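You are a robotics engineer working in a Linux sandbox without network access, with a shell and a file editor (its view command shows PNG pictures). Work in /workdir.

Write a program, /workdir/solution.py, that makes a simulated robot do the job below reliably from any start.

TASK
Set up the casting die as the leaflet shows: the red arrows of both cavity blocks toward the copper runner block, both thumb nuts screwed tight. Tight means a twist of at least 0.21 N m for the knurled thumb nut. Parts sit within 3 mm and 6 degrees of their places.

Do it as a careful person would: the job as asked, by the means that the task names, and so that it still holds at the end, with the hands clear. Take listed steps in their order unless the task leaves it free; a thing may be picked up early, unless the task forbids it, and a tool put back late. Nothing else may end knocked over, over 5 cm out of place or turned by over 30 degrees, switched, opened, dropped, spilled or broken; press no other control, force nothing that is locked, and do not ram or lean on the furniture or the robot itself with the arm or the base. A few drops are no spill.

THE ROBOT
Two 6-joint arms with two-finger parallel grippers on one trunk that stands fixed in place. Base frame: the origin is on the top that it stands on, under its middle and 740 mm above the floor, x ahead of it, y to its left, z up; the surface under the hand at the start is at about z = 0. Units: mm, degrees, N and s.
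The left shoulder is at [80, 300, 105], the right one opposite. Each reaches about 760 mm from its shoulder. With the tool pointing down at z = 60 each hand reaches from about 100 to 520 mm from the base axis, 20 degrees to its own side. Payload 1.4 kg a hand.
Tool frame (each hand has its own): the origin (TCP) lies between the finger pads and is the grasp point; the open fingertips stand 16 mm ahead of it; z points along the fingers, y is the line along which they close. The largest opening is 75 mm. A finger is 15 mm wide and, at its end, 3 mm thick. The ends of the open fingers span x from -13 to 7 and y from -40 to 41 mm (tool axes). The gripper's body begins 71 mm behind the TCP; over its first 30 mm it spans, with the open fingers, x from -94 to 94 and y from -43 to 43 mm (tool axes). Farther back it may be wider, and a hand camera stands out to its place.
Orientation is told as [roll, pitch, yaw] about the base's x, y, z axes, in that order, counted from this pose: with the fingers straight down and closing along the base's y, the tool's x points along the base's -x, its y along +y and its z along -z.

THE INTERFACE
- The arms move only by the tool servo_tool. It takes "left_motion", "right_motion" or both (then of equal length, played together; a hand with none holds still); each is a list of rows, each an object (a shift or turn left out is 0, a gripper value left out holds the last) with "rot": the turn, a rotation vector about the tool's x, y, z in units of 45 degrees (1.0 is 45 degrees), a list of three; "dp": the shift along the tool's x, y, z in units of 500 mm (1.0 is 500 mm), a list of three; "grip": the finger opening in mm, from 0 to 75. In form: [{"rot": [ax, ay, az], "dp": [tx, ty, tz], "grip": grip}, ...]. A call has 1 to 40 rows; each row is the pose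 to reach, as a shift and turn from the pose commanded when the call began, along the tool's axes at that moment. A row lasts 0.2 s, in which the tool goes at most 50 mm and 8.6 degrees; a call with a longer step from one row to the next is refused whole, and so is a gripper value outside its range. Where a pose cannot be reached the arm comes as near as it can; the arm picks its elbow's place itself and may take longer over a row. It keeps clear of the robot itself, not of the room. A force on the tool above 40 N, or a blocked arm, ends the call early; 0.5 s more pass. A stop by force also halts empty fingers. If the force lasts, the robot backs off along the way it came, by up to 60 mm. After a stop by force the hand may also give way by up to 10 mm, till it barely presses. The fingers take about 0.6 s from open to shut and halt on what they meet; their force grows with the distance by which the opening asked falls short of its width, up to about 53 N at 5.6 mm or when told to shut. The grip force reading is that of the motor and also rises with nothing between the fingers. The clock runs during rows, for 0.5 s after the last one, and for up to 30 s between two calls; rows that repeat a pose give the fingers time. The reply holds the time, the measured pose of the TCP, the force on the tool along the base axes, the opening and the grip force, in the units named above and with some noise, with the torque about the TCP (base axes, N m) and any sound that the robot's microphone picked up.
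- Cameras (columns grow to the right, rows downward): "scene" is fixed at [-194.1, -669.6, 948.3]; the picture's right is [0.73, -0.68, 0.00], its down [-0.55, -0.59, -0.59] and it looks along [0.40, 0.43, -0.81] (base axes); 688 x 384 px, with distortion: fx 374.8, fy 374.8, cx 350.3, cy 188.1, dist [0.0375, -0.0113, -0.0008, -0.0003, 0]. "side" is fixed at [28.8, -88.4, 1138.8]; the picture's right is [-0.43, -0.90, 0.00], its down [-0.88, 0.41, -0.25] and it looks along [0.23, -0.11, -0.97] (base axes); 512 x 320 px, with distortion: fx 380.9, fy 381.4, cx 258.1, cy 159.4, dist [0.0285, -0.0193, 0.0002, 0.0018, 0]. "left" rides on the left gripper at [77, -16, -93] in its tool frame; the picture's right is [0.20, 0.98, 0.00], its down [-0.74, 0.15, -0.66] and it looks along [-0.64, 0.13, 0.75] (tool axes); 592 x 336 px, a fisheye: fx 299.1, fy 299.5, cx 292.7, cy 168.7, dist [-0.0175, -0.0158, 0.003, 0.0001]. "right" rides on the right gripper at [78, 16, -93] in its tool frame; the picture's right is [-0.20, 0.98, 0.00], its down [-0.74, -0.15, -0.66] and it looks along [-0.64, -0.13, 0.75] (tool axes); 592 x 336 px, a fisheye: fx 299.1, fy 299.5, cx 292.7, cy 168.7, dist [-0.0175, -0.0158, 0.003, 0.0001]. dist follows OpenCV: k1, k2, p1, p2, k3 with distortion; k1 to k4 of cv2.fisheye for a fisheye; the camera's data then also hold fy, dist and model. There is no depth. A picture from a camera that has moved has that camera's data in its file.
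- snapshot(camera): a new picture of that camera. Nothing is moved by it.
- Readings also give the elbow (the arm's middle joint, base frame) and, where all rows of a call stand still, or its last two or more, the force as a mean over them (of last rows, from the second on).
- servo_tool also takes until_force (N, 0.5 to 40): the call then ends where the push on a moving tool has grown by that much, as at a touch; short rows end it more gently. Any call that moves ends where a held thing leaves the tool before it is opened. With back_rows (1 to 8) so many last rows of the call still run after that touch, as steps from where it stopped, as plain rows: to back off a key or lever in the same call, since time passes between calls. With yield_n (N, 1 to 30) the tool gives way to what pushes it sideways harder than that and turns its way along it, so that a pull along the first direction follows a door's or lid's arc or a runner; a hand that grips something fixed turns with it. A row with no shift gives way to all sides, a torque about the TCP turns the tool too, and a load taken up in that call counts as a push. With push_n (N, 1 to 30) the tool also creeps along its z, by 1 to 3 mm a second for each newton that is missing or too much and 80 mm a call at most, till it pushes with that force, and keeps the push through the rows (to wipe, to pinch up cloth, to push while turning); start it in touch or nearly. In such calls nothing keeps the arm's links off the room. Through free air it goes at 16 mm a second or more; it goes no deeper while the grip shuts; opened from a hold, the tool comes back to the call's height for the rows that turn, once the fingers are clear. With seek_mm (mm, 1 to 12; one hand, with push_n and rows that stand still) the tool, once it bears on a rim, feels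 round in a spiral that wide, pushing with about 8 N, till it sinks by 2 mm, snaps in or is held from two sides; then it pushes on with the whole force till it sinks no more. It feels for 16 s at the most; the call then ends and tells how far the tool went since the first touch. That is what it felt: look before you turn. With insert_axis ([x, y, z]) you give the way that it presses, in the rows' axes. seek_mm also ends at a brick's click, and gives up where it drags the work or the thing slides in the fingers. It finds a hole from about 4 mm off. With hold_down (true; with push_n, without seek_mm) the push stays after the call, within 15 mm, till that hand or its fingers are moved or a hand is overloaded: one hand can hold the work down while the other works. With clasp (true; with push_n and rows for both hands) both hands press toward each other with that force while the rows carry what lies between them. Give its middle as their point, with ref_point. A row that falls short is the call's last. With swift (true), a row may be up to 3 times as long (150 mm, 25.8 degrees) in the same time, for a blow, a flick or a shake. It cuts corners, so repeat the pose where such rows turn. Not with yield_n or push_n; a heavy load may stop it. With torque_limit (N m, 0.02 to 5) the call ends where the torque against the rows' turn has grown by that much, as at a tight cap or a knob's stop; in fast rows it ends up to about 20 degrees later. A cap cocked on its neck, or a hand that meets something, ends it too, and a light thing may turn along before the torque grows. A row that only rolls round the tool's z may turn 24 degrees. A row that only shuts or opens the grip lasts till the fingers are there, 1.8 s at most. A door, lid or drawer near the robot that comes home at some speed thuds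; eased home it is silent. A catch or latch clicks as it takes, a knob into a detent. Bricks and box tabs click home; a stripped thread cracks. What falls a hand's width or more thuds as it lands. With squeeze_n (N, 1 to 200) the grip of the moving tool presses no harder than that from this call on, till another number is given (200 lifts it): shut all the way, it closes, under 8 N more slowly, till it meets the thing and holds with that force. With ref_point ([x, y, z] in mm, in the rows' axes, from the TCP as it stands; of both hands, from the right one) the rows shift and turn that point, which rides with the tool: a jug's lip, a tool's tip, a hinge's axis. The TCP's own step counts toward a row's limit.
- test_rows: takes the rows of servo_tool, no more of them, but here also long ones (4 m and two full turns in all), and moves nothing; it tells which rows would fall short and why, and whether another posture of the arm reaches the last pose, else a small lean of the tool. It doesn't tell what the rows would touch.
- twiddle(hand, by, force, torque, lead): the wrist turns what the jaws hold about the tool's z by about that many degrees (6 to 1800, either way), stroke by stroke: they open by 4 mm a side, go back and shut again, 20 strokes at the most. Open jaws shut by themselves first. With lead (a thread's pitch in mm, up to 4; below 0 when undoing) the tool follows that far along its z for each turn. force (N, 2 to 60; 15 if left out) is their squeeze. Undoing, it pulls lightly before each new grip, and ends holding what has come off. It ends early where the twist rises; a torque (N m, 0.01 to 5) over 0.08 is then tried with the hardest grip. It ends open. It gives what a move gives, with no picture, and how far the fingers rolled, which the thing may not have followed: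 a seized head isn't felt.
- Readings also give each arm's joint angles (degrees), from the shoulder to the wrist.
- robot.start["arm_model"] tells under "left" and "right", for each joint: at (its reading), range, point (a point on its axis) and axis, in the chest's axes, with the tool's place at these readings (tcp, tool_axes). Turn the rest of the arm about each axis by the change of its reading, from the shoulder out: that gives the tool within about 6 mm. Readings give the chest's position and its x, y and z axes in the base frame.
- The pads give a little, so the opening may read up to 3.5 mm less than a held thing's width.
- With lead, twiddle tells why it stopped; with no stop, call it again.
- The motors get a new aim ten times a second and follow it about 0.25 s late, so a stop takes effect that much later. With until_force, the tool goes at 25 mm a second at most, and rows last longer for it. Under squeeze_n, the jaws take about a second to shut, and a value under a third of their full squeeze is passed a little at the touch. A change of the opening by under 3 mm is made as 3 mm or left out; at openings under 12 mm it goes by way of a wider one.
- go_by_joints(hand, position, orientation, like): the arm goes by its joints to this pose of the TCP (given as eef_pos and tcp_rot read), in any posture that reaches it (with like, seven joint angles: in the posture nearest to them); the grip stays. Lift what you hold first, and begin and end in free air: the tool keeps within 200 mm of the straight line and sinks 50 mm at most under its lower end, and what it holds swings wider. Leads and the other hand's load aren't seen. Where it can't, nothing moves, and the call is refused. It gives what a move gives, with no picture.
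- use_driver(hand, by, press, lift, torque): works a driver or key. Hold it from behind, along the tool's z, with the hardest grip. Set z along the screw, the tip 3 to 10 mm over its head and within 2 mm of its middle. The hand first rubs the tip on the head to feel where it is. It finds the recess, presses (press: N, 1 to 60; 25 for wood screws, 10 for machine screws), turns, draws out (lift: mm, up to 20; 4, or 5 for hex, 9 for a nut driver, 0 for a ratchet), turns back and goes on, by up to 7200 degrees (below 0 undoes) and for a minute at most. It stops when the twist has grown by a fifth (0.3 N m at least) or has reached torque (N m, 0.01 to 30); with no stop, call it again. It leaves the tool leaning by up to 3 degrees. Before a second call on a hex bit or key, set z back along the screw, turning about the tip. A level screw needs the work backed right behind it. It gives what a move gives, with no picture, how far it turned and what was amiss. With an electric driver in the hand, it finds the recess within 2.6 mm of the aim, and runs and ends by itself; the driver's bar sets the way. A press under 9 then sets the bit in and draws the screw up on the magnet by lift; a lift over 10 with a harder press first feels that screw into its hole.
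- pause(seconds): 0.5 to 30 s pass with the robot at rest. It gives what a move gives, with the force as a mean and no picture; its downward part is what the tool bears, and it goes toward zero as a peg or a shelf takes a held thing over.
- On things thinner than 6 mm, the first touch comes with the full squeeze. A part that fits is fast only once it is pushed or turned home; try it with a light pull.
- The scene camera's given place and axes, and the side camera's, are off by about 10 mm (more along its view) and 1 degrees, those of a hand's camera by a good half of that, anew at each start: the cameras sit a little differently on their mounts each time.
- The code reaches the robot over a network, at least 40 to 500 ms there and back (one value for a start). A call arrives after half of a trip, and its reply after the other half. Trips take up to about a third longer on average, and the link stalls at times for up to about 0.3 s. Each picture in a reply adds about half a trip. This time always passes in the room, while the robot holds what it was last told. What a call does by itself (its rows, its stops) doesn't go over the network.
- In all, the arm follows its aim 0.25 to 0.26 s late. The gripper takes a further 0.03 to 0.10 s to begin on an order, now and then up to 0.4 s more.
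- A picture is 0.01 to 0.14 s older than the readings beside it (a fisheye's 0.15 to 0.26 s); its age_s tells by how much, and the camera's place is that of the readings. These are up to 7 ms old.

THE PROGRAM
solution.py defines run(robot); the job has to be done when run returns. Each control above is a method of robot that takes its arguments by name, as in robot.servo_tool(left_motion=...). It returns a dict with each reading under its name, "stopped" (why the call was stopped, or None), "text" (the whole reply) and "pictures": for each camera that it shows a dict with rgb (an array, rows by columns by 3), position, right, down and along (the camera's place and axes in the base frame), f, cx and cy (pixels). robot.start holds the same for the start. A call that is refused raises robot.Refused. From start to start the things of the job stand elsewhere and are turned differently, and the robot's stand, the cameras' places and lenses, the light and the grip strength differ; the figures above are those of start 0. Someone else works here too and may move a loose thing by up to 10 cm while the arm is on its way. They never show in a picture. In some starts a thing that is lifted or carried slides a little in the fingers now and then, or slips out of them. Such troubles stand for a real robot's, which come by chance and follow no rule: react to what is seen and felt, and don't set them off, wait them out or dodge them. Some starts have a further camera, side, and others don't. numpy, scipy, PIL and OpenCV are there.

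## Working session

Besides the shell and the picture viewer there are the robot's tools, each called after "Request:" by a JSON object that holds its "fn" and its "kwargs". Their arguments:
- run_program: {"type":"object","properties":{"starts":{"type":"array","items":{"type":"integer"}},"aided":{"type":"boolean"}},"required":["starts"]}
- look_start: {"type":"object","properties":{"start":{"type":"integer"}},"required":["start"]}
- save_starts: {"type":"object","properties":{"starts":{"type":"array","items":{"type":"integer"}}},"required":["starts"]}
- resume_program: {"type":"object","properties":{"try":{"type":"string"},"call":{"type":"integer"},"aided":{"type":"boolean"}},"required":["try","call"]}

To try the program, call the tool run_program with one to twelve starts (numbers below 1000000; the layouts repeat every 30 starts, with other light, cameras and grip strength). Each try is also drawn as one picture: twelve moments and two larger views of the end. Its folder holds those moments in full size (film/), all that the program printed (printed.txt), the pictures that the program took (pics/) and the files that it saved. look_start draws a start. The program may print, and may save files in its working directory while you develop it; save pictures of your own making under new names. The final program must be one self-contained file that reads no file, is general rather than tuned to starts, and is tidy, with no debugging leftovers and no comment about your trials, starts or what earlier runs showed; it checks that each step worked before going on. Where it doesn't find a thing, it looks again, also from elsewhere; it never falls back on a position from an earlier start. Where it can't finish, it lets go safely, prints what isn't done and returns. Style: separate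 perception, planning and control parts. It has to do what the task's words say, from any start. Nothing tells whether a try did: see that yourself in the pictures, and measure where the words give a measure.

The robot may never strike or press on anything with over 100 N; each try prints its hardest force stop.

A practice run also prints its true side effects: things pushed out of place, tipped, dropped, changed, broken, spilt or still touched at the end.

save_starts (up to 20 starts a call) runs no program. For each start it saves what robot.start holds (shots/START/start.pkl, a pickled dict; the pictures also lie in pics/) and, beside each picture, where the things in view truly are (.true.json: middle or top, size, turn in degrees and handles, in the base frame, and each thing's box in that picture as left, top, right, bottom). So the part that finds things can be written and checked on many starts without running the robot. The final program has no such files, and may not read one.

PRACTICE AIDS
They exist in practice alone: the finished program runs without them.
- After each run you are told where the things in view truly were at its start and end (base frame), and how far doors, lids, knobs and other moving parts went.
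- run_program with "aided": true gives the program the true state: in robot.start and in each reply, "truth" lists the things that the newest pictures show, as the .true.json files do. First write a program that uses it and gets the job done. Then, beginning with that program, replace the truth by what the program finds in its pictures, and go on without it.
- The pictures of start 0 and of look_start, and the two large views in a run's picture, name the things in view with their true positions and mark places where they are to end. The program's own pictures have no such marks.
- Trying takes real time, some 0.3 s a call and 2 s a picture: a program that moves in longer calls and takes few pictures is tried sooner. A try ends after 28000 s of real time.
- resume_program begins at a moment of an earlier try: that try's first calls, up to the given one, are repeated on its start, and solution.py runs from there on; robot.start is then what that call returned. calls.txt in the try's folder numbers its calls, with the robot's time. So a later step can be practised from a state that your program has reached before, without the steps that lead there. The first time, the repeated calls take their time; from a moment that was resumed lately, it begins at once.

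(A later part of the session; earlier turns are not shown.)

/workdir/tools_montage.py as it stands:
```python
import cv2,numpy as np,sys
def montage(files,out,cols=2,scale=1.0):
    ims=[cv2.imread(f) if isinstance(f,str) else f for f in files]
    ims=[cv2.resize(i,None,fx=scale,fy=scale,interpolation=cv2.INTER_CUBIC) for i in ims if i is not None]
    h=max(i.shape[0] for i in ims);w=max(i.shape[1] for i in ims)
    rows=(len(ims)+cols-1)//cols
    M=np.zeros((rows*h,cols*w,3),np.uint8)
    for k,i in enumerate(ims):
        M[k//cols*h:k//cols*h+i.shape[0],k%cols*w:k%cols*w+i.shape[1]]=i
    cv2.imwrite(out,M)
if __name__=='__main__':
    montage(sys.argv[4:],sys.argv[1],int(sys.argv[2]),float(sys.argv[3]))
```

Request:
{"fn": "run_program", "kwargs": {"starts": [63,66,68,69,74,76,77,80,82,84,86,87], "aided": true}}

```text
start 63: the program ran to its end; ended at 463 s after 156 calls; force stops 0; side effects: none; picture: runs/042_start63/film.png
truly, at the start (base frame, mm): copper runner block middle [229.0, 85.0, 19.0], turned -97.0 degrees; cavity block middle [334.0, 72.0, 10.0], turned -138.0 degrees; slot core middle [530.0, 162.0, 10.0], turned -121.0 degrees; cover block middle [92.0, -125.0, 6.0], turned 41.0 degrees; thick washer middle [416.0, 24.0, 6.0], turned -97.0 degrees; cavity block middle [250.0, -441.0, 10.0], turned 172.0 degrees; slot core middle [251.0, -697.0, 10.0], turned -87.0 degrees; cover block middle [183.0, -237.0, 6.0], turned -110.0 degrees; thick washer middle [328.0, -406.0, 6.0], turned 5.0 degrees; guide pillar middle [128.0, -566.0, 35.0], turned -107.0 degrees; guide pillar middle [175.0, -581.0, 35.0], turned -107.0 degrees; clamp plate middle [464.0, -191.0, 6.0], turned -88.0 degrees; sprue bush middle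 [230.0, -653.0, 14.0], turned -17.0 degrees; pouring cone middle [189.0, -538.0, 19.0], turned 144.0 degrees; knurled thumb nut middle [198.0, 7.0, 7.0], turned 73.0 degrees; knurled thumb nut middle [368.0, -544.0, 7.0], turned 139.0 degrees
truly, at the end (base frame, mm): copper runner block middle [256.0, 38.0, 19.0], turned -103.0 degrees; cavity block middle [334.0, 72.0, 10.0], turned -138.0 degrees; slot core middle [530.0, 162.0, 10.0], turned -121.0 degrees; cover block middle [92.0, -125.0, 6.0], turned 41.0 degrees; thick washer middle [416.0, 24.0, 6.0], turned -97.0 degrees; cavity block middle [250.0, -441.0, 10.0], turned 172.0 degrees; slot core middle [251.0, -697.0, 10.0], turned -87.0 degrees; cover block middle [183.0, -237.0, 6.0], turned -110.0 degrees; thick washer middle [328.0, -406.0, 6.0], turned 5.0 degrees; guide pillar middle [128.0, -566.0, 35.0], turned -107.0 degrees; guide pillar middle [175.0, -581.0, 35.0], turned -107.0 degrees; clamp plate middle [464.0, -191.0, 6.0], turned -88.0 degrees; sprue bush middle [230.0, -653.0, 14.0], turned -17.0 degrees; pouring cone middle [189.0, -538.0, 19.0], turned 144.0 degrees; knurled thumb nut middle [198.0, 7.0, 7.0], turned 73.0 degrees; knurled thumb nut middle [368.0, -544.0, 7.0], turned 139.0 degrees
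Trouble: the copper runner block isn't where it was
  at 84
Trouble: the copper runner block isn't where it was
  at 94
Trouble: the copper runner block isn't where it was
  at 105
Trouble: the copper runner block isn't where it was
  at 117
Trouble: the copper runner block isn't where it was
  at 129
Trouble: the copper runner block isn't where it was
  at 141
Trouble: the copper runner block isn't where it was
Stopped: the copper runner block isn't where it was
Not done: copper runner block not in place, cavity block not in place, cavity block not in place, slot core not in place, slot core not in place, cover block not in place, cover block not in place, guide pillar not in place, guide pillar not in place, clamp plate not in place, sprue bush not in place, pouring cone not in place, thick washer not in place, thick washer not in place, thumb nut not in place, thumb nut not in place, thumb nut not tight, thumb nut not tight
cpu 39 calls 156

start 66: the program ran to its end; ended at 2760 s after 867 calls; force stops 1, the hardest at 40 N; side effects: none; picture: runs/042_start66/film.png
truly, at the start (base frame, mm): copper runner block middle [344.0, 334.0, 19.0], turned -2.0 degrees; cavity block middle [143.0, 120.0, 10.0], turned 85.0 degrees; slot core middle [547.0, 302.0, 10.0], turned 1.0 degrees; cover block middle [186.0, 244.0, 6.0], turned 108.0 degrees; thick washer middle [325.0, 449.0, 6.0], turned -119.0 degrees; cavity block middle [437.0, -224.0, 10.0], turned -39.0 degrees; slot core middle [185.0, -40.0, 10.0], turned -36.0 degrees; cover block middle [261.0, -173.0, 6.0], turned -28.0 degrees; thick washer middle [354.0, -217.0, 6.0], turned 162.0 degrees; guide pillar middle [222.0, -409.0, 35.0], turned -86.0 degrees; guide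 pillar middle [272.0, -405.0, 35.0], turned -86.0 degrees; clamp plate middle [428.0, 95.0, 6.0], turned -107.0 degrees; sprue bush middle [503.0, -334.0, 12.0], turned -23.0 degrees; pouring cone middle [404.0, -26.0, 30.0], turned -164.0 degrees; knurled thumb nut middle [408.0, 282.0, 7.0], turned 128.0 degrees; knurled thumb nut middle [155.0, -228.0, 7.0], turned -177.0 degrees
truly, at the end (base frame, mm): copper runner block middle [287.0, 43.0, 29.0], turned -90.0 degrees; cavity block middle [286.0, -7.0, 26.0], turned 89.0 degrees; cover block middle [288.0, 93.0, 42.0], turned 90.0 degrees; thick washer middle [286.0, 139.0, 66.0], turned 173.0 degrees; cavity block middle [287.0, 92.0, 26.0], turned -90.0 degrees; slot core middle [286.0, -7.0, 38.0], turned -91.0 degrees; cover block middle [286.0, -6.0, 42.0], turned 89.0 degrees; thick washer middle [286.0, -55.0, 66.0], turned 88.0 degrees; guide pillar middle [286.0, -77.0, 37.0], turned -79.0 degrees; guide pillar middle [287.0, 163.0, 37.0], turned 107.0 degrees; clamp plate middle [287.0, 44.0, 54.0], turned -90.0 degrees; sprue bush middle [286.0, 44.0, 60.0], turned 56.0 degrees; pouring cone middle [286.0, 44.0, 82.0], turned 20.0 degrees; knurled thumb nut middle [287.0, 140.0, 79.0], turned 53.0 degrees; knurled thumb nut middle [286.0, -54.0, 79.0], turned -13.0 degrees; wooden pin stand middle [306.0, -403.0, 11.0], turned -86.0 degrees
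Trouble: the cavity block isn't where it was
  at 118
Trouble: the right arm can't reach a pose
  at 162
Trouble: the right arm was stopped: stopped in row 10 (right hand): the force on the tool passed its limit at 40 N (the readings are from after the stop); the commanded pose is now the measured one
  at 470
Trouble: the right arm can't reach a pose
  at 867
Trouble: the right arm can't reach a pose
  at 867
Trouble: the right arm can't reach a pose
  at 867
Trouble: the right arm can't reach a pose
  at 867
Trouble: the right arm can't reach a pose
  at 867
Trouble: the right arm can't reach a pose
  at 867
Trouble: the right arm can't reach a pose
Stopped: the right arm can't reach a pose
Not done: thumb nut not tight
cpu 136 calls 867

start 68: the program ran to its end; ended at 2125 s after 954 calls; force stops 0; side effects: none; picture: runs/042_start68/film.png
truly, at the start (base frame, mm): copper runner block middle [216.0, 659.0, 19.0], turned 43.0 degrees; cavity block middle [132.0, 441.0, 10.0], turned -85.0 degrees; slot core middle [332.0, 409.0, 10.0], turned 35.0 degrees; cover block middle [395.0, 591.0, 6.0], turned -127.0 degrees; thick washer middle [181.0, 169.0, 6.0], turned 0.0 degrees; cavity block middle [207.0, -254.0, 10.0], turned 48.0 degrees; slot core middle [360.0, 42.0, 10.0], turned -143.0 degrees; cover block middle [269.0, 44.0, 6.0], turned -50.0 degrees; thick washer middle [481.0, -251.0, 6.0], turned -38.0 degrees; guide pillar middle [148.0, -69.0, 35.0], turned -115.0 degrees; guide pillar middle [193.0, -90.0, 35.0], turned -115.0 degrees; clamp plate middle [454.0, 304.0, 6.0], turned -86.0 degrees; sprue bush middle [421.0, 203.0, 12.0], turned 86.0 degrees; pouring cone middle [125.0, -4.0, 18.0], turned -128.0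 degrees; knurled thumb nut middle [229.0, 443.0, 7.0], turned 143.0 degrees; knurled thumb nut middle [408.0, -108.0, 7.0], turned 111.0 degrees
truly, at the end (base frame, mm): copper runner block middle [285.0, 240.0, 29.0], turned -90.0 degrees; cavity block middle [285.0, 290.0, 26.0], turned -90.0 degrees; slot core middle [284.0, 191.0, 38.0], turned -90.0 degrees; cover block middle [284.0, 191.0, 42.0], turned 90.0 degrees; thick washer middle [286.0, 337.0, 66.0], turned 180.0 degrees; cavity block middle [285.0, 191.0, 26.0], turned 90.0 degrees; slot core middle [285.0, 290.0, 38.0], turned -90.0 degrees; cover block middle [285.0, 289.0, 42.0], turned -90.0 degrees; thick washer middle [285.0, 143.0, 66.0], turned 16.0 degrees; guide pillar middle [285.0, 360.0, 37.0], turned 90.0 degrees; guide pillar middle [285.0, 120.0, 37.0], turned 121.0 degrees; clamp plate middle [284.0, 239.0, 54.0], turned -90.0 degrees; sprue bush middle [285.0, 240.0, 60.0], turned 155.0 degrees; pouring cone middle [285.0, 240.0, 82.0], turned -84.0 degrees; knurled thumb nut middle [285.0, 337.0, 79.0], turned 113.0 degrees; knurled thumb nut middle [285.0, 143.0, 79.0], turned 132.0 degrees
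The die is set up.
cpu 137 calls 954

start 69: the program ran to its end; ended at 2440 s after 937 calls; force stops 0; side effects: none; picture: runs/042_start69/film.png
truly, at the start (base frame, mm): copper runner block middle [519.0, 413.0, 19.0], turned 158.0 degrees; cavity block middle [174.0, 228.0, 10.0], turned -89.0 degrees; slot core middle [489.0, 278.0, 10.0], turned 91.0 degrees; cover block middle [221.0, 425.0, 6.0], turned 151.0 degrees; thick washer middle [123.0, 385.0, 6.0], turned -154.0 degrees; cavity block middle [163.0, 39.0, 10.0], turned -162.0 degrees; slot core middle [189.0, -365.0, 10.0], turned 3.0 degrees; cover block middle [522.0, -138.0, 6.0], turned -109.0 degrees; thick washer middle [153.0, -108.0, 6.0], turned -167.0 degrees; guide pillar middle [245.0, -265.0, 35.0], turned -90.0 degrees; guide pillar middle [295.0, -265.0, 35.0], turned -90.0 degrees; clamp plate middle [410.0, 206.0, 6.0], turned -80.0 degrees; sprue bush middle [476.0, -257.0, 12.0], turned 155.0 degrees; pouring cone middle [304.0, -159.0, 18.0], turned 110.0 degrees; knurled thumb nut middle [348.0, 447.0, 7.0], turned 152.0 degrees; knurled thumb nut middle [62.0, -95.0, 7.0], turned -35.0 degrees
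truly, at the end (base frame, mm): copper runner block middle [285.0, 140.0, 29.0], turned 90.0 degrees; cavity block middle [285.0, 189.0, 26.0], turned -90.0 degrees; cover block middle [285.0, 190.0, 42.0], turned 90.0 degrees; thick washer middle [285.0, 237.0, 66.0], turned -125.0 degrees; cavity block middle [285.0, 91.0, 26.0], turned 90.0 degrees; slot core middle [284.0, 90.0, 38.0], turned -90.0 degrees; cover block middle [284.0, 90.0, 42.0], turned -90.0 degrees; thick washer middle [285.0, 43.0, 66.0], turned 88.0 degrees; guide pillar middle [285.0, 260.0, 37.0], turned -105.0 degrees; guide pillar middle [285.0, 20.0, 37.0], turned -14.0 degrees; clamp plate middle [284.0, 139.0, 54.0], turned -90.0 degrees; sprue bush middle [284.0, 140.0, 60.0], turned -88.0 degrees; pouring cone middle [284.0, 140.0, 82.0], turned 154.0 degrees; knurled thumb nut middle [285.0, 43.0, 79.0], turned -35.0 degrees; knurled thumb nut middle [285.0, 237.0, 79.0], turned -147.0 degrees; wooden pin stand middle [330.0, -265.0, 11.0], turned -90.0 degrees
Trouble: the right hand doesn't get to the sprue bush
  at 471
The die is set up.
cpu 152 calls 937

start 74: the program ran to its end; ended at 675 s after 347 calls; force stops 0; side effects: none; picture: runs/042_start74/film.png
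truly, at the start (base frame, mm): copper runner block middle [188.0, -126.0, 19.0], turned 148.0 degrees; cavity block middle [90.0, 90.0, 10.0], turned 117.0 degrees; slot core middle [467.0, -283.0, 10.0], turned 67.0 degrees; cover block middle [210.0, 22.0, 6.0], turned 107.0 degrees; thick washer middle [212.0, -53.0, 6.0], turned -11.0 degrees; cavity block middle [272.0, -478.0, 10.0], turned 36.0 degrees; slot core middle [430.0, -454.0, 10.0], turned -145.0 degrees; cover block middle [450.0, -747.0, 6.0], turned 165.0 degrees; thick washer middle [204.0, -474.0, 6.0], turned 179.0 degrees; guide pillar middle [245.0, -665.0, 35.0], turned -90.0 degrees; guide pillar middle [295.0, -665.0, 35.0], turned -90.0 degrees; clamp plate middle [393.0, -239.0, 6.0], turned -97.0 degrees; sprue bush middle [120.0, -566.0, 14.0], turned 11.0 degrees; pouring cone middle [268.0, -595.0, 18.0], turned -159.0 degrees; knurled thumb nut middle [343.0, 42.0, 7.0], turned 147.0 degrees; knurled thumb nut middle [111.0, -533.0, 7.0], turned 69.0 degrees
truly, at the end (base frame, mm): copper runner block middle [285.0, -260.0, 29.0], turned 90.0 degrees; cavity block middle [285.0, -309.0, 26.0], turned 90.0 degrees; slot core middle [285.0, -309.0, 38.0], turned -90.0 degrees; cover block middle [285.0, -210.0, 42.0], turned 90.0 degrees; thick washer middle [212.0, -53.0, 6.0], turned -11.0 degrees; cavity block middle [285.0, -211.0, 26.0], turned -90.0 degrees; slot core middle [285.0, -210.0, 38.0], turned -90.0 degrees; cover block middle [450.0, -747.0, 6.0], turned 165.0 degrees; thick washer middle [204.0, -474.0, 6.0], turned 179.0 degrees; guide pillar middle [245.0, -665.0, 35.0], turned -90.0 degrees; guide pillar middle [295.0, -665.0, 35.0], turned -90.0 degrees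; clamp plate middle [393.0, -239.0, 6.0], turned -97.0 degrees; sprue bush middle [120.0, -566.0, 14.0], turned 11.0 degrees; pouring cone middle [268.0, -595.0, 18.0], turned -159.0 degrees; knurled thumb nut middle [343.0, 42.0, 7.0], turned 147.0 degrees; knurled thumb nut middle [111.0, -533.0, 7.0], turned 69.0 degrees
Trouble: the copper runner block isn't where it was
  at 79
Stopped: no way is found to take the cover block to its place
Not done: cover block not in place, guide pillar not in place, guide pillar not in place, clamp plate not in place, sprue bush not in place, pouring cone not in place, thick washer not in place, thick washer not in place, thumb nut not in place, thumb nut not in place, thumb nut not tight, thumb nut not tight
cpu 52 calls 347

start 76: the program ran to its end; ended at 2369 s after 995 calls; force stops 0; side effects: none; picture: runs/042_start76/film.png
truly, at the start (base frame, mm): copper runner block middle [124.0, -26.0, 19.0], turned 45.0 degrees; cavity block middle [320.0, 48.0, 10.0], turned 1.0 degrees; slot core middle [390.0, 18.0, 10.0], turned -91.0 degrees; cover block middle [230.0, -31.0, 6.0], turned 5.0 degrees; thick washer middle [447.0, 140.0, 6.0], turned 77.0 degrees; cavity block middle [369.0, -523.0, 10.0], turned -41.0 degrees; slot core middle [417.0, -610.0, 10.0], turned 100.0 degrees; cover block middle [140.0, -405.0, 6.0], turned -136.0 degrees; thick washer middle [111.0, -610.0, 6.0], turned -70.0 degrees; guide pillar middle [241.0, -678.0, 35.0], turned -100.0 degrees; guide pillar middle [290.0, -687.0, 35.0], turned -100.0 degrees; clamp plate middle [431.0, -237.0, 6.0], turned -106.0 degrees; sprue bush middle [161.0, -531.0, 12.0], turned 119.0 degrees; pouring cone middle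 [255.0, -572.0, 18.0], turned -104.0 degrees; knurled thumb nut middle [119.0, -160.0, 7.0], turned -49.0 degrees; knurled thumb nut middle [277.0, -441.0, 7.0], turned -156.0 degrees
truly, at the end (base frame, mm): copper runner block middle [285.0, -260.0, 29.0], turned 90.0 degrees; cavity block middle [285.0, -211.0, 26.0], turned -90.0 degrees; slot core middle [285.0, -210.0, 38.0], turned -90.0 degrees; cover block middle [284.0, -210.0, 42.0], turned 90.0 degrees; thick washer middle [286.0, -163.0, 66.0], turned -75.0 degrees; cavity block middle [285.0, -309.0, 26.0], turned 90.0 degrees; slot core middle [285.0, -309.0, 38.0], turned -90.0 degrees; cover block middle [285.0, -310.0, 42.0], turned 90.0 degrees; thick washer middle [285.0, -357.0, 66.0], turned -60.0 degrees; guide pillar middle [285.0, -140.0, 37.0], turned -75.0 degrees; guide pillar middle [285.0, -380.0, 37.0], turned -14.0 degrees; clamp plate middle [285.0, -259.0, 54.0], turned -90.0 degrees; sprue bush middle [284.0, -259.0, 60.0], turned -166.0 degrees; pouring cone middle [285.0, -260.0, 82.0], turned -29.0 degrees; knurled thumb nut middle [285.0, -163.0, 79.0], turned -83.0 degrees; knurled thumb nut middle [285.0, -357.0, 79.0], turned -163.0 degrees
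Trouble: the clamp plate slipped out of the hand
  at 476
Trouble: a move of the right arm was refused: row 2 steps farther than a row can; nothing moved
  at 707
The die is set up.
cpu 131 calls 995

start 77: the program ran to its end; ended at 2203 s after 831 calls; force stops 0; side effects: none; picture: runs/042_start77/film.png
truly, at the start (base frame, mm): copper runner block middle [335.0, 37.0, 19.0], turned -146.0 degrees; cavity block middle [141.0, 31.0, 10.0], turned 167.0 degrees; slot core middle [464.0, 161.0, 10.0], turned -144.0 degrees; cover block middle [309.0, 297.0, 6.0], turned -124.0 degrees; thick washer middle [375.0, 100.0, 6.0], turned 8.0 degrees; cavity block middle [86.0, -137.0, 10.0], turned 14.0 degrees; slot core middle [299.0, -679.0, 10.0], turned -155.0 degrees; cover block middle [511.0, -422.0, 6.0], turned 43.0 degrees; thick washer middle [176.0, -251.0, 6.0], turned -21.0 degrees; guide pillar middle [200.0, -556.0, 35.0], turned -75.0 degrees; guide pillar middle [248.0, -543.0, 35.0], turned -75.0 degrees; clamp plate middle [422.0, -166.0, 6.0], turned -74.0 degrees; sprue bush middle [296.0, -434.0, 12.0], turned -42.0 degrees; pouring cone middle [386.0, -424.0, 18.0], turned -118.0 degrees; knurled thumb nut middle [186.0, 121.0, 7.0], turned -12.0 degrees; knurled thumb nut middle [127.0, -639.0, 7.0], turned 98.0 degrees
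truly, at the end (base frame, mm): copper runner block middle [285.0, -160.0, 29.0], turned -90.0 degrees; cavity block middle [285.0, -111.0, 26.0], turned -90.0 degrees; slot core middle [285.0, -110.0, 38.0], turned 90.0 degrees; cover block middle [285.0, -110.0, 42.0], turned 90.0 degrees; thick washer middle [285.0, -62.0, 66.0], turned 152.0 degrees; cavity block middle [285.0, -209.0, 26.0], turned 90.0 degrees; slot core middle [285.0, -209.0, 38.0], turned 90.0 degrees; cover block middle [285.0, -209.0, 42.0], turned 91.0 degrees; thick washer middle [285.0, -257.0, 66.0], turned -77.0 degrees; guide pillar middle [285.0, -40.0, 37.0], turned 60.0 degrees; guide pillar middle [285.0, -280.0, 37.0], turned -120.0 degrees; clamp plate middle [284.0, -159.0, 54.0], turned -90.0 degrees; sprue bush middle [284.0, -160.0, 60.0], turned 2.0 degrees; pouring cone middle [284.0, -160.0, 82.0], turned -29.0 degrees; knurled thumb nut middle [285.0, -63.0, 79.0], turned 11.0 degrees; knurled thumb nut middle [285.0, -257.0, 79.0], turned -168.0 degrees
Trouble: the copper runner block isn't where it was
  at 76
The die is set up.
cpu 116 calls 831

start 80: the program ran to its end; ended at 687 s after 352 calls; force stops 0; side effects: none; picture: runs/042_start80/film.png
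truly, at the start (base frame, mm): copper runner block middle [260.0, 644.0, 19.0], turned -127.0 degrees; cavity block middle [375.0, 577.0, 10.0], turned 48.0 degrees; slot core middle [44.0, 488.0, 10.0], turned 171.0 degrees; cover block middle [205.0, 499.0, 6.0], turned 97.0 degrees; thick washer middle [329.0, 419.0, 6.0], turned 105.0 degrees; cavity block middle [265.0, 17.0, 10.0], turned -2.0 degrees; slot core middle [138.0, 82.0, 10.0], turned -46.0 degrees; cover block middle [477.0, -31.0, 6.0], turned -48.0 degrees; thick washer middle [343.0, -69.0, 6.0], turned -145.0 degrees; guide pillar middle [296.0, -185.0, 35.0], turned -93.0 degrees; guide pillar middle [346.0, -188.0, 35.0], turned -93.0 degrees; clamp plate middle [392.0, 292.0, 6.0], turned 88.0 degrees; sprue bush middle [423.0, 91.0, 12.0], turned -149.0 degrees; pouring cone middle [183.0, -7.0, 18.0], turned -146.0 degrees; knurled thumb nut middle [425.0, 670.0, 7.0], turned 31.0 degrees; knurled thumb nut middle [357.0, 21.0, 7.0], turned -118.0 degrees
truly, at the end (base frame, mm): copper runner block middle [285.0, 240.0, 29.0], turned 90.0 degrees; cavity block middle [285.0, 289.0, 26.0], turned -90.0 degrees; slot core middle [41.0, 466.0, 8.0], turned 176.0 degrees; cover block middle [205.0, 499.0, 6.0], turned 97.0 degrees; thick washer middle [329.0, 419.0, 6.0], turned 105.0 degrees; cavity block middle [285.0, 191.0, 26.0], turned 90.0 degrees; slot core middle [284.0, 190.0, 38.0], turned -90.0 degrees; cover block middle [477.0, -31.0, 6.0], turned -48.0 degrees; thick washer middle [343.0, -69.0, 6.0], turned -145.0 degrees; guide pillar middle [296.0, -185.0, 35.0], turned -93.0 degrees; guide pillar middle [346.0, -188.0, 35.0], turned -93.0 degrees; clamp plate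 middle [392.0, 292.0, 6.0], turned 88.0 degrees; sprue bush middle [423.0, 91.0, 12.0], turned -149.0 degrees; pouring cone middle [183.0, -7.0, 18.0], turned -146.0 degrees; knurled thumb nut middle [425.0, 670.0, 7.0], turned 31.0 degrees; knurled thumb nut middle [357.0, 21.0, 7.0], turned -118.0 degrees
Trouble: the slot core slipped out of the hand
  at 256
Trouble: the slot core isn't where it was
  at 275
Trouble: the slot core isn't where it was
  at 290
Trouble: the slot core isn't where it was
  at 305
Trouble: the slot core isn't where it was
  at 320
Trouble: the slot core isn't where it was
  at 335
Trouble: the slot core isn't where it was
Stopped: the slot core isn't where it was
Not done: slot core not in place, cover block not in place, cover block not in place, guide pillar not in place, guide pillar not in place, clamp plate not in place, sprue bush not in place, pouring cone not in place, thick washer not in place, thick washer not in place, thumb nut not in place, thumb nut not in place, thumb nut not tight, thumb nut not tight
cpu 47 calls 352

start 82: the program ran to its end; ended at 2420 s after 864 calls; force stops 0; side effects: none; picture: runs/042_start82/film.png
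truly, at the start (base frame, mm): copper runner block middle [408.0, 357.0, 19.0], turned 37.0 degrees; cavity block middle [408.0, 510.0, 10.0], turned -82.0 degrees; slot core middle [309.0, 471.0, 10.0], turned -12.0 degrees; cover block middle [106.0, 92.0, 6.0], turned -17.0 degrees; thick washer middle [228.0, 414.0, 6.0], turned -133.0 degrees; cavity block middle [458.0, -131.0, 10.0], turned -40.0 degrees; slot core middle [540.0, -165.0, 10.0], turned -166.0 degrees; cover block middle [203.0, -75.0, 6.0], turned 72.0 degrees; thick washer middle [325.0, -356.0, 6.0], turned 63.0 degrees; guide pillar middle [253.0, -281.0, 35.0], turned -84.0 degrees; guide pillar middle [302.0, -276.0, 35.0], turned -84.0 degrees; clamp plate middle [435.0, 146.0, 6.0], turned -92.0 degrees; sprue bush middle [165.0, -211.0, 12.0], turned 69.0 degrees; pouring cone middle [336.0, -178.0, 18.0], turned 48.0 degrees; knurled thumb nut middle [530.0, 470.0, 7.0], turned -166.0 degrees; knurled thumb nut middle [361.0, -45.0, 7.0], turned 43.0 degrees
truly, at the end (base frame, mm): copper runner block middle [285.0, 140.0, 29.0], turned 90.0 degrees; cavity block middle [285.0, 189.0, 26.0], turned -90.0 degrees; slot core middle [285.0, 189.0, 38.0], turned -90.0 degrees; cover block middle [285.0, 189.0, 42.0], turned -90.0 degrees; thick washer middle [285.0, 237.0, 66.0], turned 136.0 degrees; cavity block middle [285.0, 91.0, 26.0], turned 90.0 degrees; slot core middle [285.0, 91.0, 38.0], turned -90.0 degrees; cover block middle [285.0, 91.0, 42.0], turned 90.0 degrees; thick washer middle [285.0, 43.0, 66.0], turned 33.0 degrees; guide pillar middle [285.0, 260.0, 37.0], turned -104.0 degrees; guide pillar middle [285.0, 20.0, 37.0], turned 0.0 degrees; clamp plate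 middle [284.0, 139.0, 54.0], turned -90.0 degrees; sprue bush middle [285.0, 139.0, 60.0], turned -170.0 degrees; pouring cone middle [285.0, 139.0, 82.0], turned 18.0 degrees; knurled thumb nut middle [285.0, 43.0, 79.0], turned -57.0 degrees; knurled thumb nut middle [285.0, 237.0, 79.0], turned -93.0 degrees
The die is set up.
cpu 122 calls 864

start 84: the program ran to its end; ended at 2279 s after 843 calls; force stops 0; side effects: none; picture: runs/042_start84/film.png
truly, at the start (base frame, mm): copper runner block middle [427.0, 219.0, 19.0], turned 81.0 degrees; cavity block middle [160.0, 8.0, 10.0], turned 12.0 degrees; slot core middle [314.0, 166.0, 10.0], turned 4.0 degrees; cover block middle [519.0, 251.0, 6.0], turned -150.0 degrees; thick washer middle [212.0, 317.0, 6.0], turned 114.0 degrees; cavity block middle [407.0, -275.0, 10.0], turned 4.0 degrees; slot core middle [368.0, -132.0, 10.0], turned 47.0 degrees; cover block middle [394.0, -449.0, 6.0], turned 55.0 degrees; thick washer middle [153.0, -195.0, 6.0], turned 135.0 degrees; guide pillar middle [146.0, -525.0, 35.0], turned -53.0 degrees; guide pillar middle [186.0, -495.0, 35.0], turned -53.0 degrees; clamp plate middle [452.0, -49.0, 6.0], turned 93.0 degrees; sprue bush middle [196.0, -347.0, 12.0], turned 1.0 degrees; pouring cone middle [406.0, -376.0, 18.0], turned -87.0 degrees; knurled thumb nut middle [218.0, 114.0, 7.0], turned -35.0 degrees; knurled thumb nut middle [43.0, -131.0, 7.0], turned 144.0 degrees
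truly, at the end (base frame, mm): copper runner block middle [285.0, -60.0, 29.0], turned 90.0 degrees; cavity block middle [285.0, -11.0, 26.0], turned -90.0 degrees; slot core middle [285.0, -10.0, 38.0], turned -90.0 degrees; cover block middle [284.0, -10.0, 42.0], turned 90.0 degrees; thick washer middle [285.0, 37.0, 66.0], turned -170.0 degrees; cavity block middle [285.0, -109.0, 26.0], turned 90.0 degrees; slot core middle [285.0, -109.0, 38.0], turned 90.0 degrees; cover block middle [285.0, -109.0, 42.0], turned -90.0 degrees; thick washer middle [285.0, -157.0, 66.0], turned -30.0 degrees; guide pillar middle [285.0, -180.0, 37.0], turned -31.0 degrees; guide pillar middle [285.0, 60.0, 37.0], turned 90.0 degrees; clamp plate middle [284.0, -61.0, 54.0], turned 90.0 degrees; sprue bush middle [284.0, -61.0, 60.0], turned 149.0 degrees; pouring cone middle [285.0, -62.0, 82.0], turned -132.0 degrees; knurled thumb nut middle [285.0, -157.0, 79.0], turned 176.0 degrees; knurled thumb nut middle [285.0, 37.0, 79.0], turned -7.0 degrees
Trouble: a move of the left arm was refused: row 2 steps farther than a row can; nothing moved
  at 820
The die is set up.
cpu 123 calls 843

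start 86: the program ran to its end; ended at 2492 s after 779 calls; force stops 0; side effects: none; picture: runs/042_start86/film.png
truly, at the start (base frame, mm): copper runner block middle [406.0, 249.0, 19.0], turned 58.0 degrees; cavity block middle [46.0, 126.0, 10.0], turned -143.0 degrees; slot core middle [512.0, 320.0, 10.0], turned 121.0 degrees; cover block middle [258.0, 159.0, 6.0], turned 117.0 degrees; thick washer middle [260.0, 319.0, 6.0], turned -3.0 degrees; cavity block middle [238.0, -244.0, 10.0], turned 15.0 degrees; slot core middle [342.0, -314.0, 10.0], turned -176.0 degrees; cover block middle [116.0, -47.0, 6.0], turned 146.0 degrees; thick washer middle [380.0, -520.0, 6.0], turned 45.0 degrees; guide pillar middle [271.0, -458.0, 35.0], turned -90.0 degrees; guide pillar middle [321.0, -457.0, 35.0], turned -90.0 degrees; clamp plate middle [411.0, -90.0, 6.0], turned 78.0 degrees; sprue bush middle [233.0, -547.0, 12.0], turned 80.0 degrees; pouring cone middle [323.0, -378.0, 18.0], turned -38.0 degrees; knurled thumb nut middle [145.0, 92.0, 7.0], turned -55.0 degrees; knurled thumb nut middle [160.0, -141.0, 7.0], turned 67.0 degrees
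truly, at the end (base frame, mm): copper runner block middle [285.0, -60.0, 29.0], turned 90.0 degrees; cavity block middle [285.0, -11.0, 26.0], turned -90.0 degrees; cover block middle [285.0, -10.0, 42.0], turned 91.0 degrees; thick washer middle [285.0, 36.0, 66.0], turned -90.0 degrees; cavity block middle [285.0, -109.0, 26.0], turned 90.0 degrees; slot core middle [284.0, -110.0, 38.0], turned -90.0 degrees; cover block middle [284.0, -110.0, 42.0], turned 90.0 degrees; thick washer middle [285.0, -157.0, 66.0], turned -165.0 degrees; clamp plate middle [284.0, -61.0, 54.0], turned 90.0 degrees; sprue bush middle [284.0, -60.0, 60.0], turned -145.0 degrees; pouring cone middle [284.0, -61.0, 82.0], turned 83.0 degrees; knurled thumb nut middle [285.0, 37.0, 79.0], turned -17.0 degrees; knurled thumb nut middle [285.0, -157.0, 79.0], turned 40.0 degrees; wooden pin stand middle [355.0, -457.0, 11.0], turned -90.0 degrees; die bolster middle [285.0, -60.0, 45.0], turned -90.0 degrees; trial shot middle [567.0, -490.0, 25.0], turned -98.0 degrees
The die is set up.
cpu 110 calls 779

start 87: the program ran to its end; ended at 1882 s after 709 calls; force stops 0; side effects: none; picture: runs/042_start87/film.png
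truly, at the start (base frame, mm): copper runner block middle [279.0, 397.0, 19.0], turned -141.0 degrees; cavity block middle [101.0, 144.0, 10.0], turned -78.0 degrees; slot core middle [374.0, 418.0, 10.0], turned -77.0 degrees; cover block middle [308.0, 236.0, 6.0], turned -97.0 degrees; thick washer middle [514.0, 417.0, 6.0], turned -114.0 degrees; cavity block middle [336.0, -289.0, 10.0], turned -160.0 degrees; slot core middle [192.0, -105.0, 10.0], turned 162.0 degrees; cover block middle [111.0, -146.0, 6.0], turned 87.0 degrees; thick washer middle [353.0, -447.0, 6.0], turned -171.0 degrees; guide pillar middle [252.0, -374.0, 35.0], turned -89.0 degrees; guide pillar middle [302.0, -372.0, 35.0], turned -89.0 degrees; clamp plate middle [385.0, 25.0, 6.0], turned 95.0 degrees; sprue bush middle [251.0, -214.0, 12.0], turned -39.0 degrees; pouring cone middle [342.0, -206.0, 18.0], turned -111.0 degrees; knurled thumb nut middle [405.0, 314.0, 7.0], turned -73.0 degrees; knurled thumb nut middle [496.0, -188.0, 7.0], turned 6.0 degrees
truly, at the end (base frame, mm): copper runner block middle [285.0, 40.0, 29.0], turned -90.0 degrees; cavity block middle [285.0, 89.0, 26.0], turned -90.0 degrees; slot core middle [285.0, 90.0, 38.0], turned -90.0 degrees; cover block middle [285.0, 90.0, 42.0], turned 90.0 degrees; thick washer middle [285.0, 137.0, 66.0], turned -82.0 degrees; cavity block middle [285.0, -9.0, 26.0], turned 90.0 degrees; slot core middle [284.0, -9.0, 38.0], turned -90.0 degrees; cover block middle [284.0, -9.0, 42.0], turned 90.0 degrees; thick washer middle [285.0, -58.0, 66.0], turned -168.0 degrees; clamp plate middle [284.0, 39.0, 54.0], turned 90.0 degrees; sprue bush middle [284.0, 39.0, 60.0], turned 112.0 degrees; pouring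 cone middle [285.0, 39.0, 82.0], turned -79.0 degrees; knurled thumb nut middle [285.0, 137.0, 80.0], turned 132.0 degrees; knurled thumb nut middle [496.0, -188.0, 7.0], turned 6.0 degrees; wooden pin stand middle [337.0, -372.0, 11.0], turned -89.0 degrees; trial shot middle [567.0, -390.0, 25.0], turned -98.0 degrees
Trouble: a move of the left arm was refused: row 2 steps farther than a row can; nothing moved
  at 565
Trouble: the thumb nut isn't where it was
  at 647
Trouble: the thumb nut isn't where it was
  at 657
Trouble: the thumb nut isn't where it was
  at 667
Trouble: the thumb nut isn't where it was
  at 677
Trouble: the thumb nut isn't where it was
  at 687
Trouble: the thumb nut isn't where it was
  at 697
Trouble: the thumb nut isn't where it was
Stopped: the thumb nut isn't where it was
Not done: thumb nut not in place, thumb nut not tight, thumb nut not tight
cpu 117 calls 709
```

```bash
cd /workdir; cat dev/replay.py | head -70; cat t24.py; echo; grep -n -A12 "TAKE copper" runs/042_start63/trace.txt | head -40; echo ----; grep -n -B3 -A8 "TAKE thumb" runs/042_start87/trace.txt | tail -32
```

```text
import sys,os,glob,pickle,cv2,numpy as np
sys.path.insert(0,'/workdir')
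from tools_montage import montage
G={'__name__':'solx'}
import types;M=types.ModuleType('solx');sys.modules['solx']=M;G=M.__dict__
exec(compile(open('/workdir/sol.py').read()+'\n'+open('/workdir/dev/rec.py').read(),'sol','exec'),G)
from solx import *
class End(BaseException): pass
class Fake:
    class Refused(Exception): pass
    def __init__(s,run):
        s.dir=glob.glob(f'/workdir/runs/{run}*')[0];s.start,s.log=pickle.load(open(s.dir+'/log.pkl','rb'));s.i=0;s.stop=10**9
        s.first=int(open(s.dir+'/printed.txt').read().split('calls ')[-1].split()[0])-len(s.log)
    def __getattr__(s,name):
        def g(**kw):
            if name=='test_rows' and (s.i>=len(s.log) or s.log[s.i][0]!=name): return {'text':'every row is in reach'}
            while name!='test_rows' and s.i<len(s.log) and s.log[s.i][0]=='test_rows': s.i+=1
            if s.i>=min(s.stop-s.first,len(s.log)): raise End()
            n,k,o=s.log[s.i];s.i+=1;assert n==name,(s.i,n,name)
            o=dict(o);o['pictures']={k:{**p,'rgb':cv2.imdecode(p['rgb'],1)} for k,p in o['pictures'].items()};return o
        return g
def at(run,ck):
    r=Fake(run);G['_R'][0]=r;job=G['restore'](f'{r.dir}/ck_{ck}.pkl');r.i=r.base-r.first;return r,job
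def shots(run):
    """(world state before the look, picture, bodies) saved by dbg"""
    d=glob.glob(f'/workdir/runs/{run}*')[0];return sorted(glob.glob(d+'/ck_look*.pkl'),key=lambda f:int(f.split('look')[-1][:-4]))
def shot(run,n):
    r=Fake(run);G['_R'][0]=r;W,side,posture,gap,bodies=G['restore'](f'{r.dir}/ck_look{n}.pkl')
    p=r.log[n-1-r.first][2]['pictures'][side];p=Picture({**p,'rgb':cv2.imdecode(p['rgb'],1)},side,posture,gap);E=Eyes(W);E.enter(p)
    return W,E,p,bodies
def show(p,items,scale=4,crop=True,pad=25):
    im=cv2.resize(p.rgb[...,::-1].astype(np.uint8),None,fx=scale,fy=scale,interpolation=cv2.INTER_CUBIC);U=[]
    for shape,view,col,*bl in items:
        px=Edges(p,shape,view,bl[0] if bl else ()).pixels;U.append(px)
        for u in px: cv2.circle(im,tuple(np.round(((u+.5)*scale-.5)*16).astype(int).tolist()),16,col,-1,cv2.LINE_AA,4)
    if crop and len(U[0]):
        lo=((U[0].min(0)-pad).clip(0)*scale).astype(int);hi=((U[0].max(0)+pad)*scale).astype(int);im=im[lo[1]:hi[1],lo[0]:hi[0]]
    return im
def rectify(p,view,z,xr,yr,s=10):
    g=np.stack(np.meshgrid(np.arange(-xr,xr,1/s)+.5/s,np.arange(yr,-yr,-1/s)-.5/s,[z]),-1)[:,:,0]
    im=p.sample(p.rgb,p.project(apply(view,g)),cv2.INTER_CUBIC).clip(0,255).astype(np.uint8)[...,::-1].copy()
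    for x in range(-xr//5*5,xr,5):
        for y in range(-yr//5*5,yr,5): cv2.circle(im,(int((x+xr)*s),int((yr-y)*s)),1+(x%10==0 and y%10==0)+(x==0 or y==0),(0,255,0),-1)
    return im
from dev.replay import *
ims=[]
for arg in sys.argv[1:]:
    run,n=arg.split(':')[:2];W,E,p,bodies=shot(run,int(n));b=bodies[0];m=E.match(p,b);v,c=W.expect(p.side,b);bl=E.blockers(p,v,b.kind,b)
    print(arg,b.kind.name,m and (round(m.support,2),round(m.seen,2),m.count,to_twist(inverse(v)@m.view),W.make_room_for(p.side,b,m)),np.sqrt(np.diag(c)))
    im=show(p,[(b.kind.shape,v,(0,0,255),bl)]+([(b.kind.shape,m.view,(0,255,0),bl)] if m else []),scale=1 if ':f' in arg else 5,crop=':f' not in arg)
    if ':r' in arg: im=show(p,[(b.kind.shape,v,(0,0,255),bl)],scale=5) if 0 else im
    s=min(1,520/max(im.shape[:2]));ims.append(cv2.resize(im,None,fx=s,fy=s,interpolation=cv2.INTER_AREA))
H=max(len(x) for x in ims);ims=[np.pad(x,((0,H-len(x)),(0,520-x.shape[1]),(0,0))) for x in ims]
montage(ims,'v/f.png',min(3,len(ims)),1)

2:82 TAKE copper runner block right pitch 0 cost 5.3 2.3 seat [234.7 80.6 0.0]
3-  84 look 3 / 4 0.04/1.00 MISS  gap 47.9 w 0.0
4-84 TROUBLE the copper runner block isn't where it was
5:92 TAKE copper runner block right pitch 0 cost 5.4 2.3 seat [265.4 60.4 -0.0]
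6-  94 look 3 / 4 0.15/1.00 MISS  gap 47.9 w 0.0
7-94 TROUBLE the copper runner block isn't where it was
8:102 TAKE copper runner block right pitch 0 cost 5.4 2.3 seat [259.5 51.2 -0.0]
9-  105 look 3 / 4 0.24/0.91 MISS  gap 47.9 w 0.0
10-105 TROUBLE the copper runner block isn't where it was
11:114 TAKE copper runner block right pitch 0 cost 5.4 2.3 seat [262.1 52.0 0.0]
12-  117 look 3 / 4 0.10/1.00 MISS  gap 47.9 w 0.0
13-117 TROUBLE the copper runner block isn't where it was
14:126 TAKE copper runner block right pitch 0 cost 5.4 2.3 seat [260.0 49.2 0.0]
15-  129 look 3 / 4 0.22/1.00 MISS  gap 47.9 w 0.0
16-129 TROUBLE the copper runner block isn't where it was
17:138 TAKE copper runner block right pitch 0 cost 5.4 2.3 seat [258.2 45.5 0.0]
18-  141 look 3 / 4 0.14/1.00 MISS  gap 47.9 w 0.0
19-141 TROUBLE the copper runner block isn't where it was
20:150 TAKE copper runner block right pitch 0 cost 5.3 2.3 seat [259.1 46.2 0.0]
21-  153 look 3 / 4 0.16/1.00 MISS  gap 47.9 w 0.0
----
218-    557 stage [-0.6 0.5 15.2 0.2 -10.3 -0.1] [1.1 -0.8 -0.1]
219-    558 stage [0.6 -0.1 12.8 -0.3 -10.0 -0.1] [0.1 2.3 -1.7]
--
240-    633 turn 35 0.04 h 2.8 0.08 7.0
241-  639 look 1 / 2 0.67/1.00   gap 39.5 w 0.0
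242-    642 turn 35 -0.01 h 1.8 0.13 9.5
243:645 TAKE thumb nut right pitch 0 cost 8.7 4.1 seat [506.0 -169.9 -0.0]
244-  647 look 1 / 2 0.07/1.00 MISS  gap 48.7 w 0.0
245-647 TROUBLE the thumb nut isn't where it was
246:653 TAKE thumb nut right pitch 0 cost 8.7 4.1 seat [506.8 -168.9 -0.0]
247-  655 look 2 / 2 0.55/1.00   gap 48.7 w 0.0
248-  657 look 1 / 2 0.37/1.00 MISS  gap 48.7 w 0.0
249-657 TROUBLE the thumb nut isn't where it was
250:663 TAKE thumb nut right pitch 0 cost 8.7 4.1 seat [506.8 -168.8 -0.0]
251-  665 look 2 / 2 0.52/1.00   gap 48.7 w 0.0
252-  667 look 1 / 2 0.33/1.00 MISS  gap 48.7 w 0.0
253-667 TROUBLE the thumb nut isn't where it was
254:673 TAKE thumb nut right pitch 0 cost 8.7 4.1 seat [506.8 -168.7 -0.0]
255-  675 look 1 / 2 0.50/1.00   gap 48.7 w 0.0
256-  677 look 1 / 2 0.36/1.00 MISS  gap 48.7 w 0.0
257-677 TROUBLE the thumb nut isn't where it was
258:683 TAKE thumb nut right pitch 0 cost 8.7 4.1 seat [507.2 -168.9 -0.0]
259-  685 look 2 / 2 0.51/1.00   gap 48.7 w 0.0
260-  687 look 1 / 2 0.40/1.00 MISS  gap 48.7 w 0.0
261-687 TROUBLE the thumb nut isn't where it was
262:693 TAKE thumb nut right pitch 0 cost 8.7 4.1 seat [506.9 -168.8 -0.0]
263-  695 look 2 / 2 0.49/1.00   gap 48.7 w 0.0
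264-  697 look 1 / 2 0.35/1.00 MISS  gap 48.7 w 0.0
265-697 TROUBLE the thumb nut isn't where it was
266:703 TAKE thumb nut right pitch 0 cost 8.7 4.1 seat [506.9 -169.2 -0.0]
267-  705 look 1 / 2 0.52/1.00   gap 48.7 w 0.0
268-  707 look 1 / 2 0.34/1.00 MISS  gap 48.7 w 0.0
```

```bash
cd /workdir && python3 t24.py 042_start63:94 042_start63:141 042_start87:655 042_start87:657 042_start80:275 042_start63:141:f
```

```text
042_start63:94 copper runner block (np.float64(0.11), 1.0, 139, array([ 0.66, -3.68,  0.08, -0.03, -0.02, -0.76]), True) [2.24 2.03 0.4  0.15 0.15 1.61]
042_start63:141 copper runner block (np.float64(0.14), 1.0, 139, array([-0.47, -4.63, -0.08, -0.01,  0.02,  0.13]), True) [1.77 1.78 0.33 0.14 0.14 1.56]
042_start87:655 thumb nut (np.float64(0.55), 1.0, 73, array([ 1.43, -3.55, -0.01, -0.04, -0.02, -0.05]), True) [1.67 1.78 0.37 0.15 0.15 6.19]
042_start87:657 thumb nut (np.float64(0.36), 1.0, 74, array([-0.05, -0.14, -0.02, -0.01,  0.01, -0.01]), True) [0.47 0.44 0.36 0.14 0.15 6.19]
042_start80:275 slot core (np.float64(0.26), 1.0, 110, array([ 0.32,  1.98, -0.02,  0.03,  0.  , -0.18]), True) [1.61 1.63 0.26 0.15 0.15 1.63]
042_start63:141:f copper runner block (np.float64(0.14), 1.0, 139, array([-0.47, -4.63, -0.08, -0.01,  0.02,  0.13]), True) [1.77 1.78 0.33 0.14 0.14 1.56]
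```

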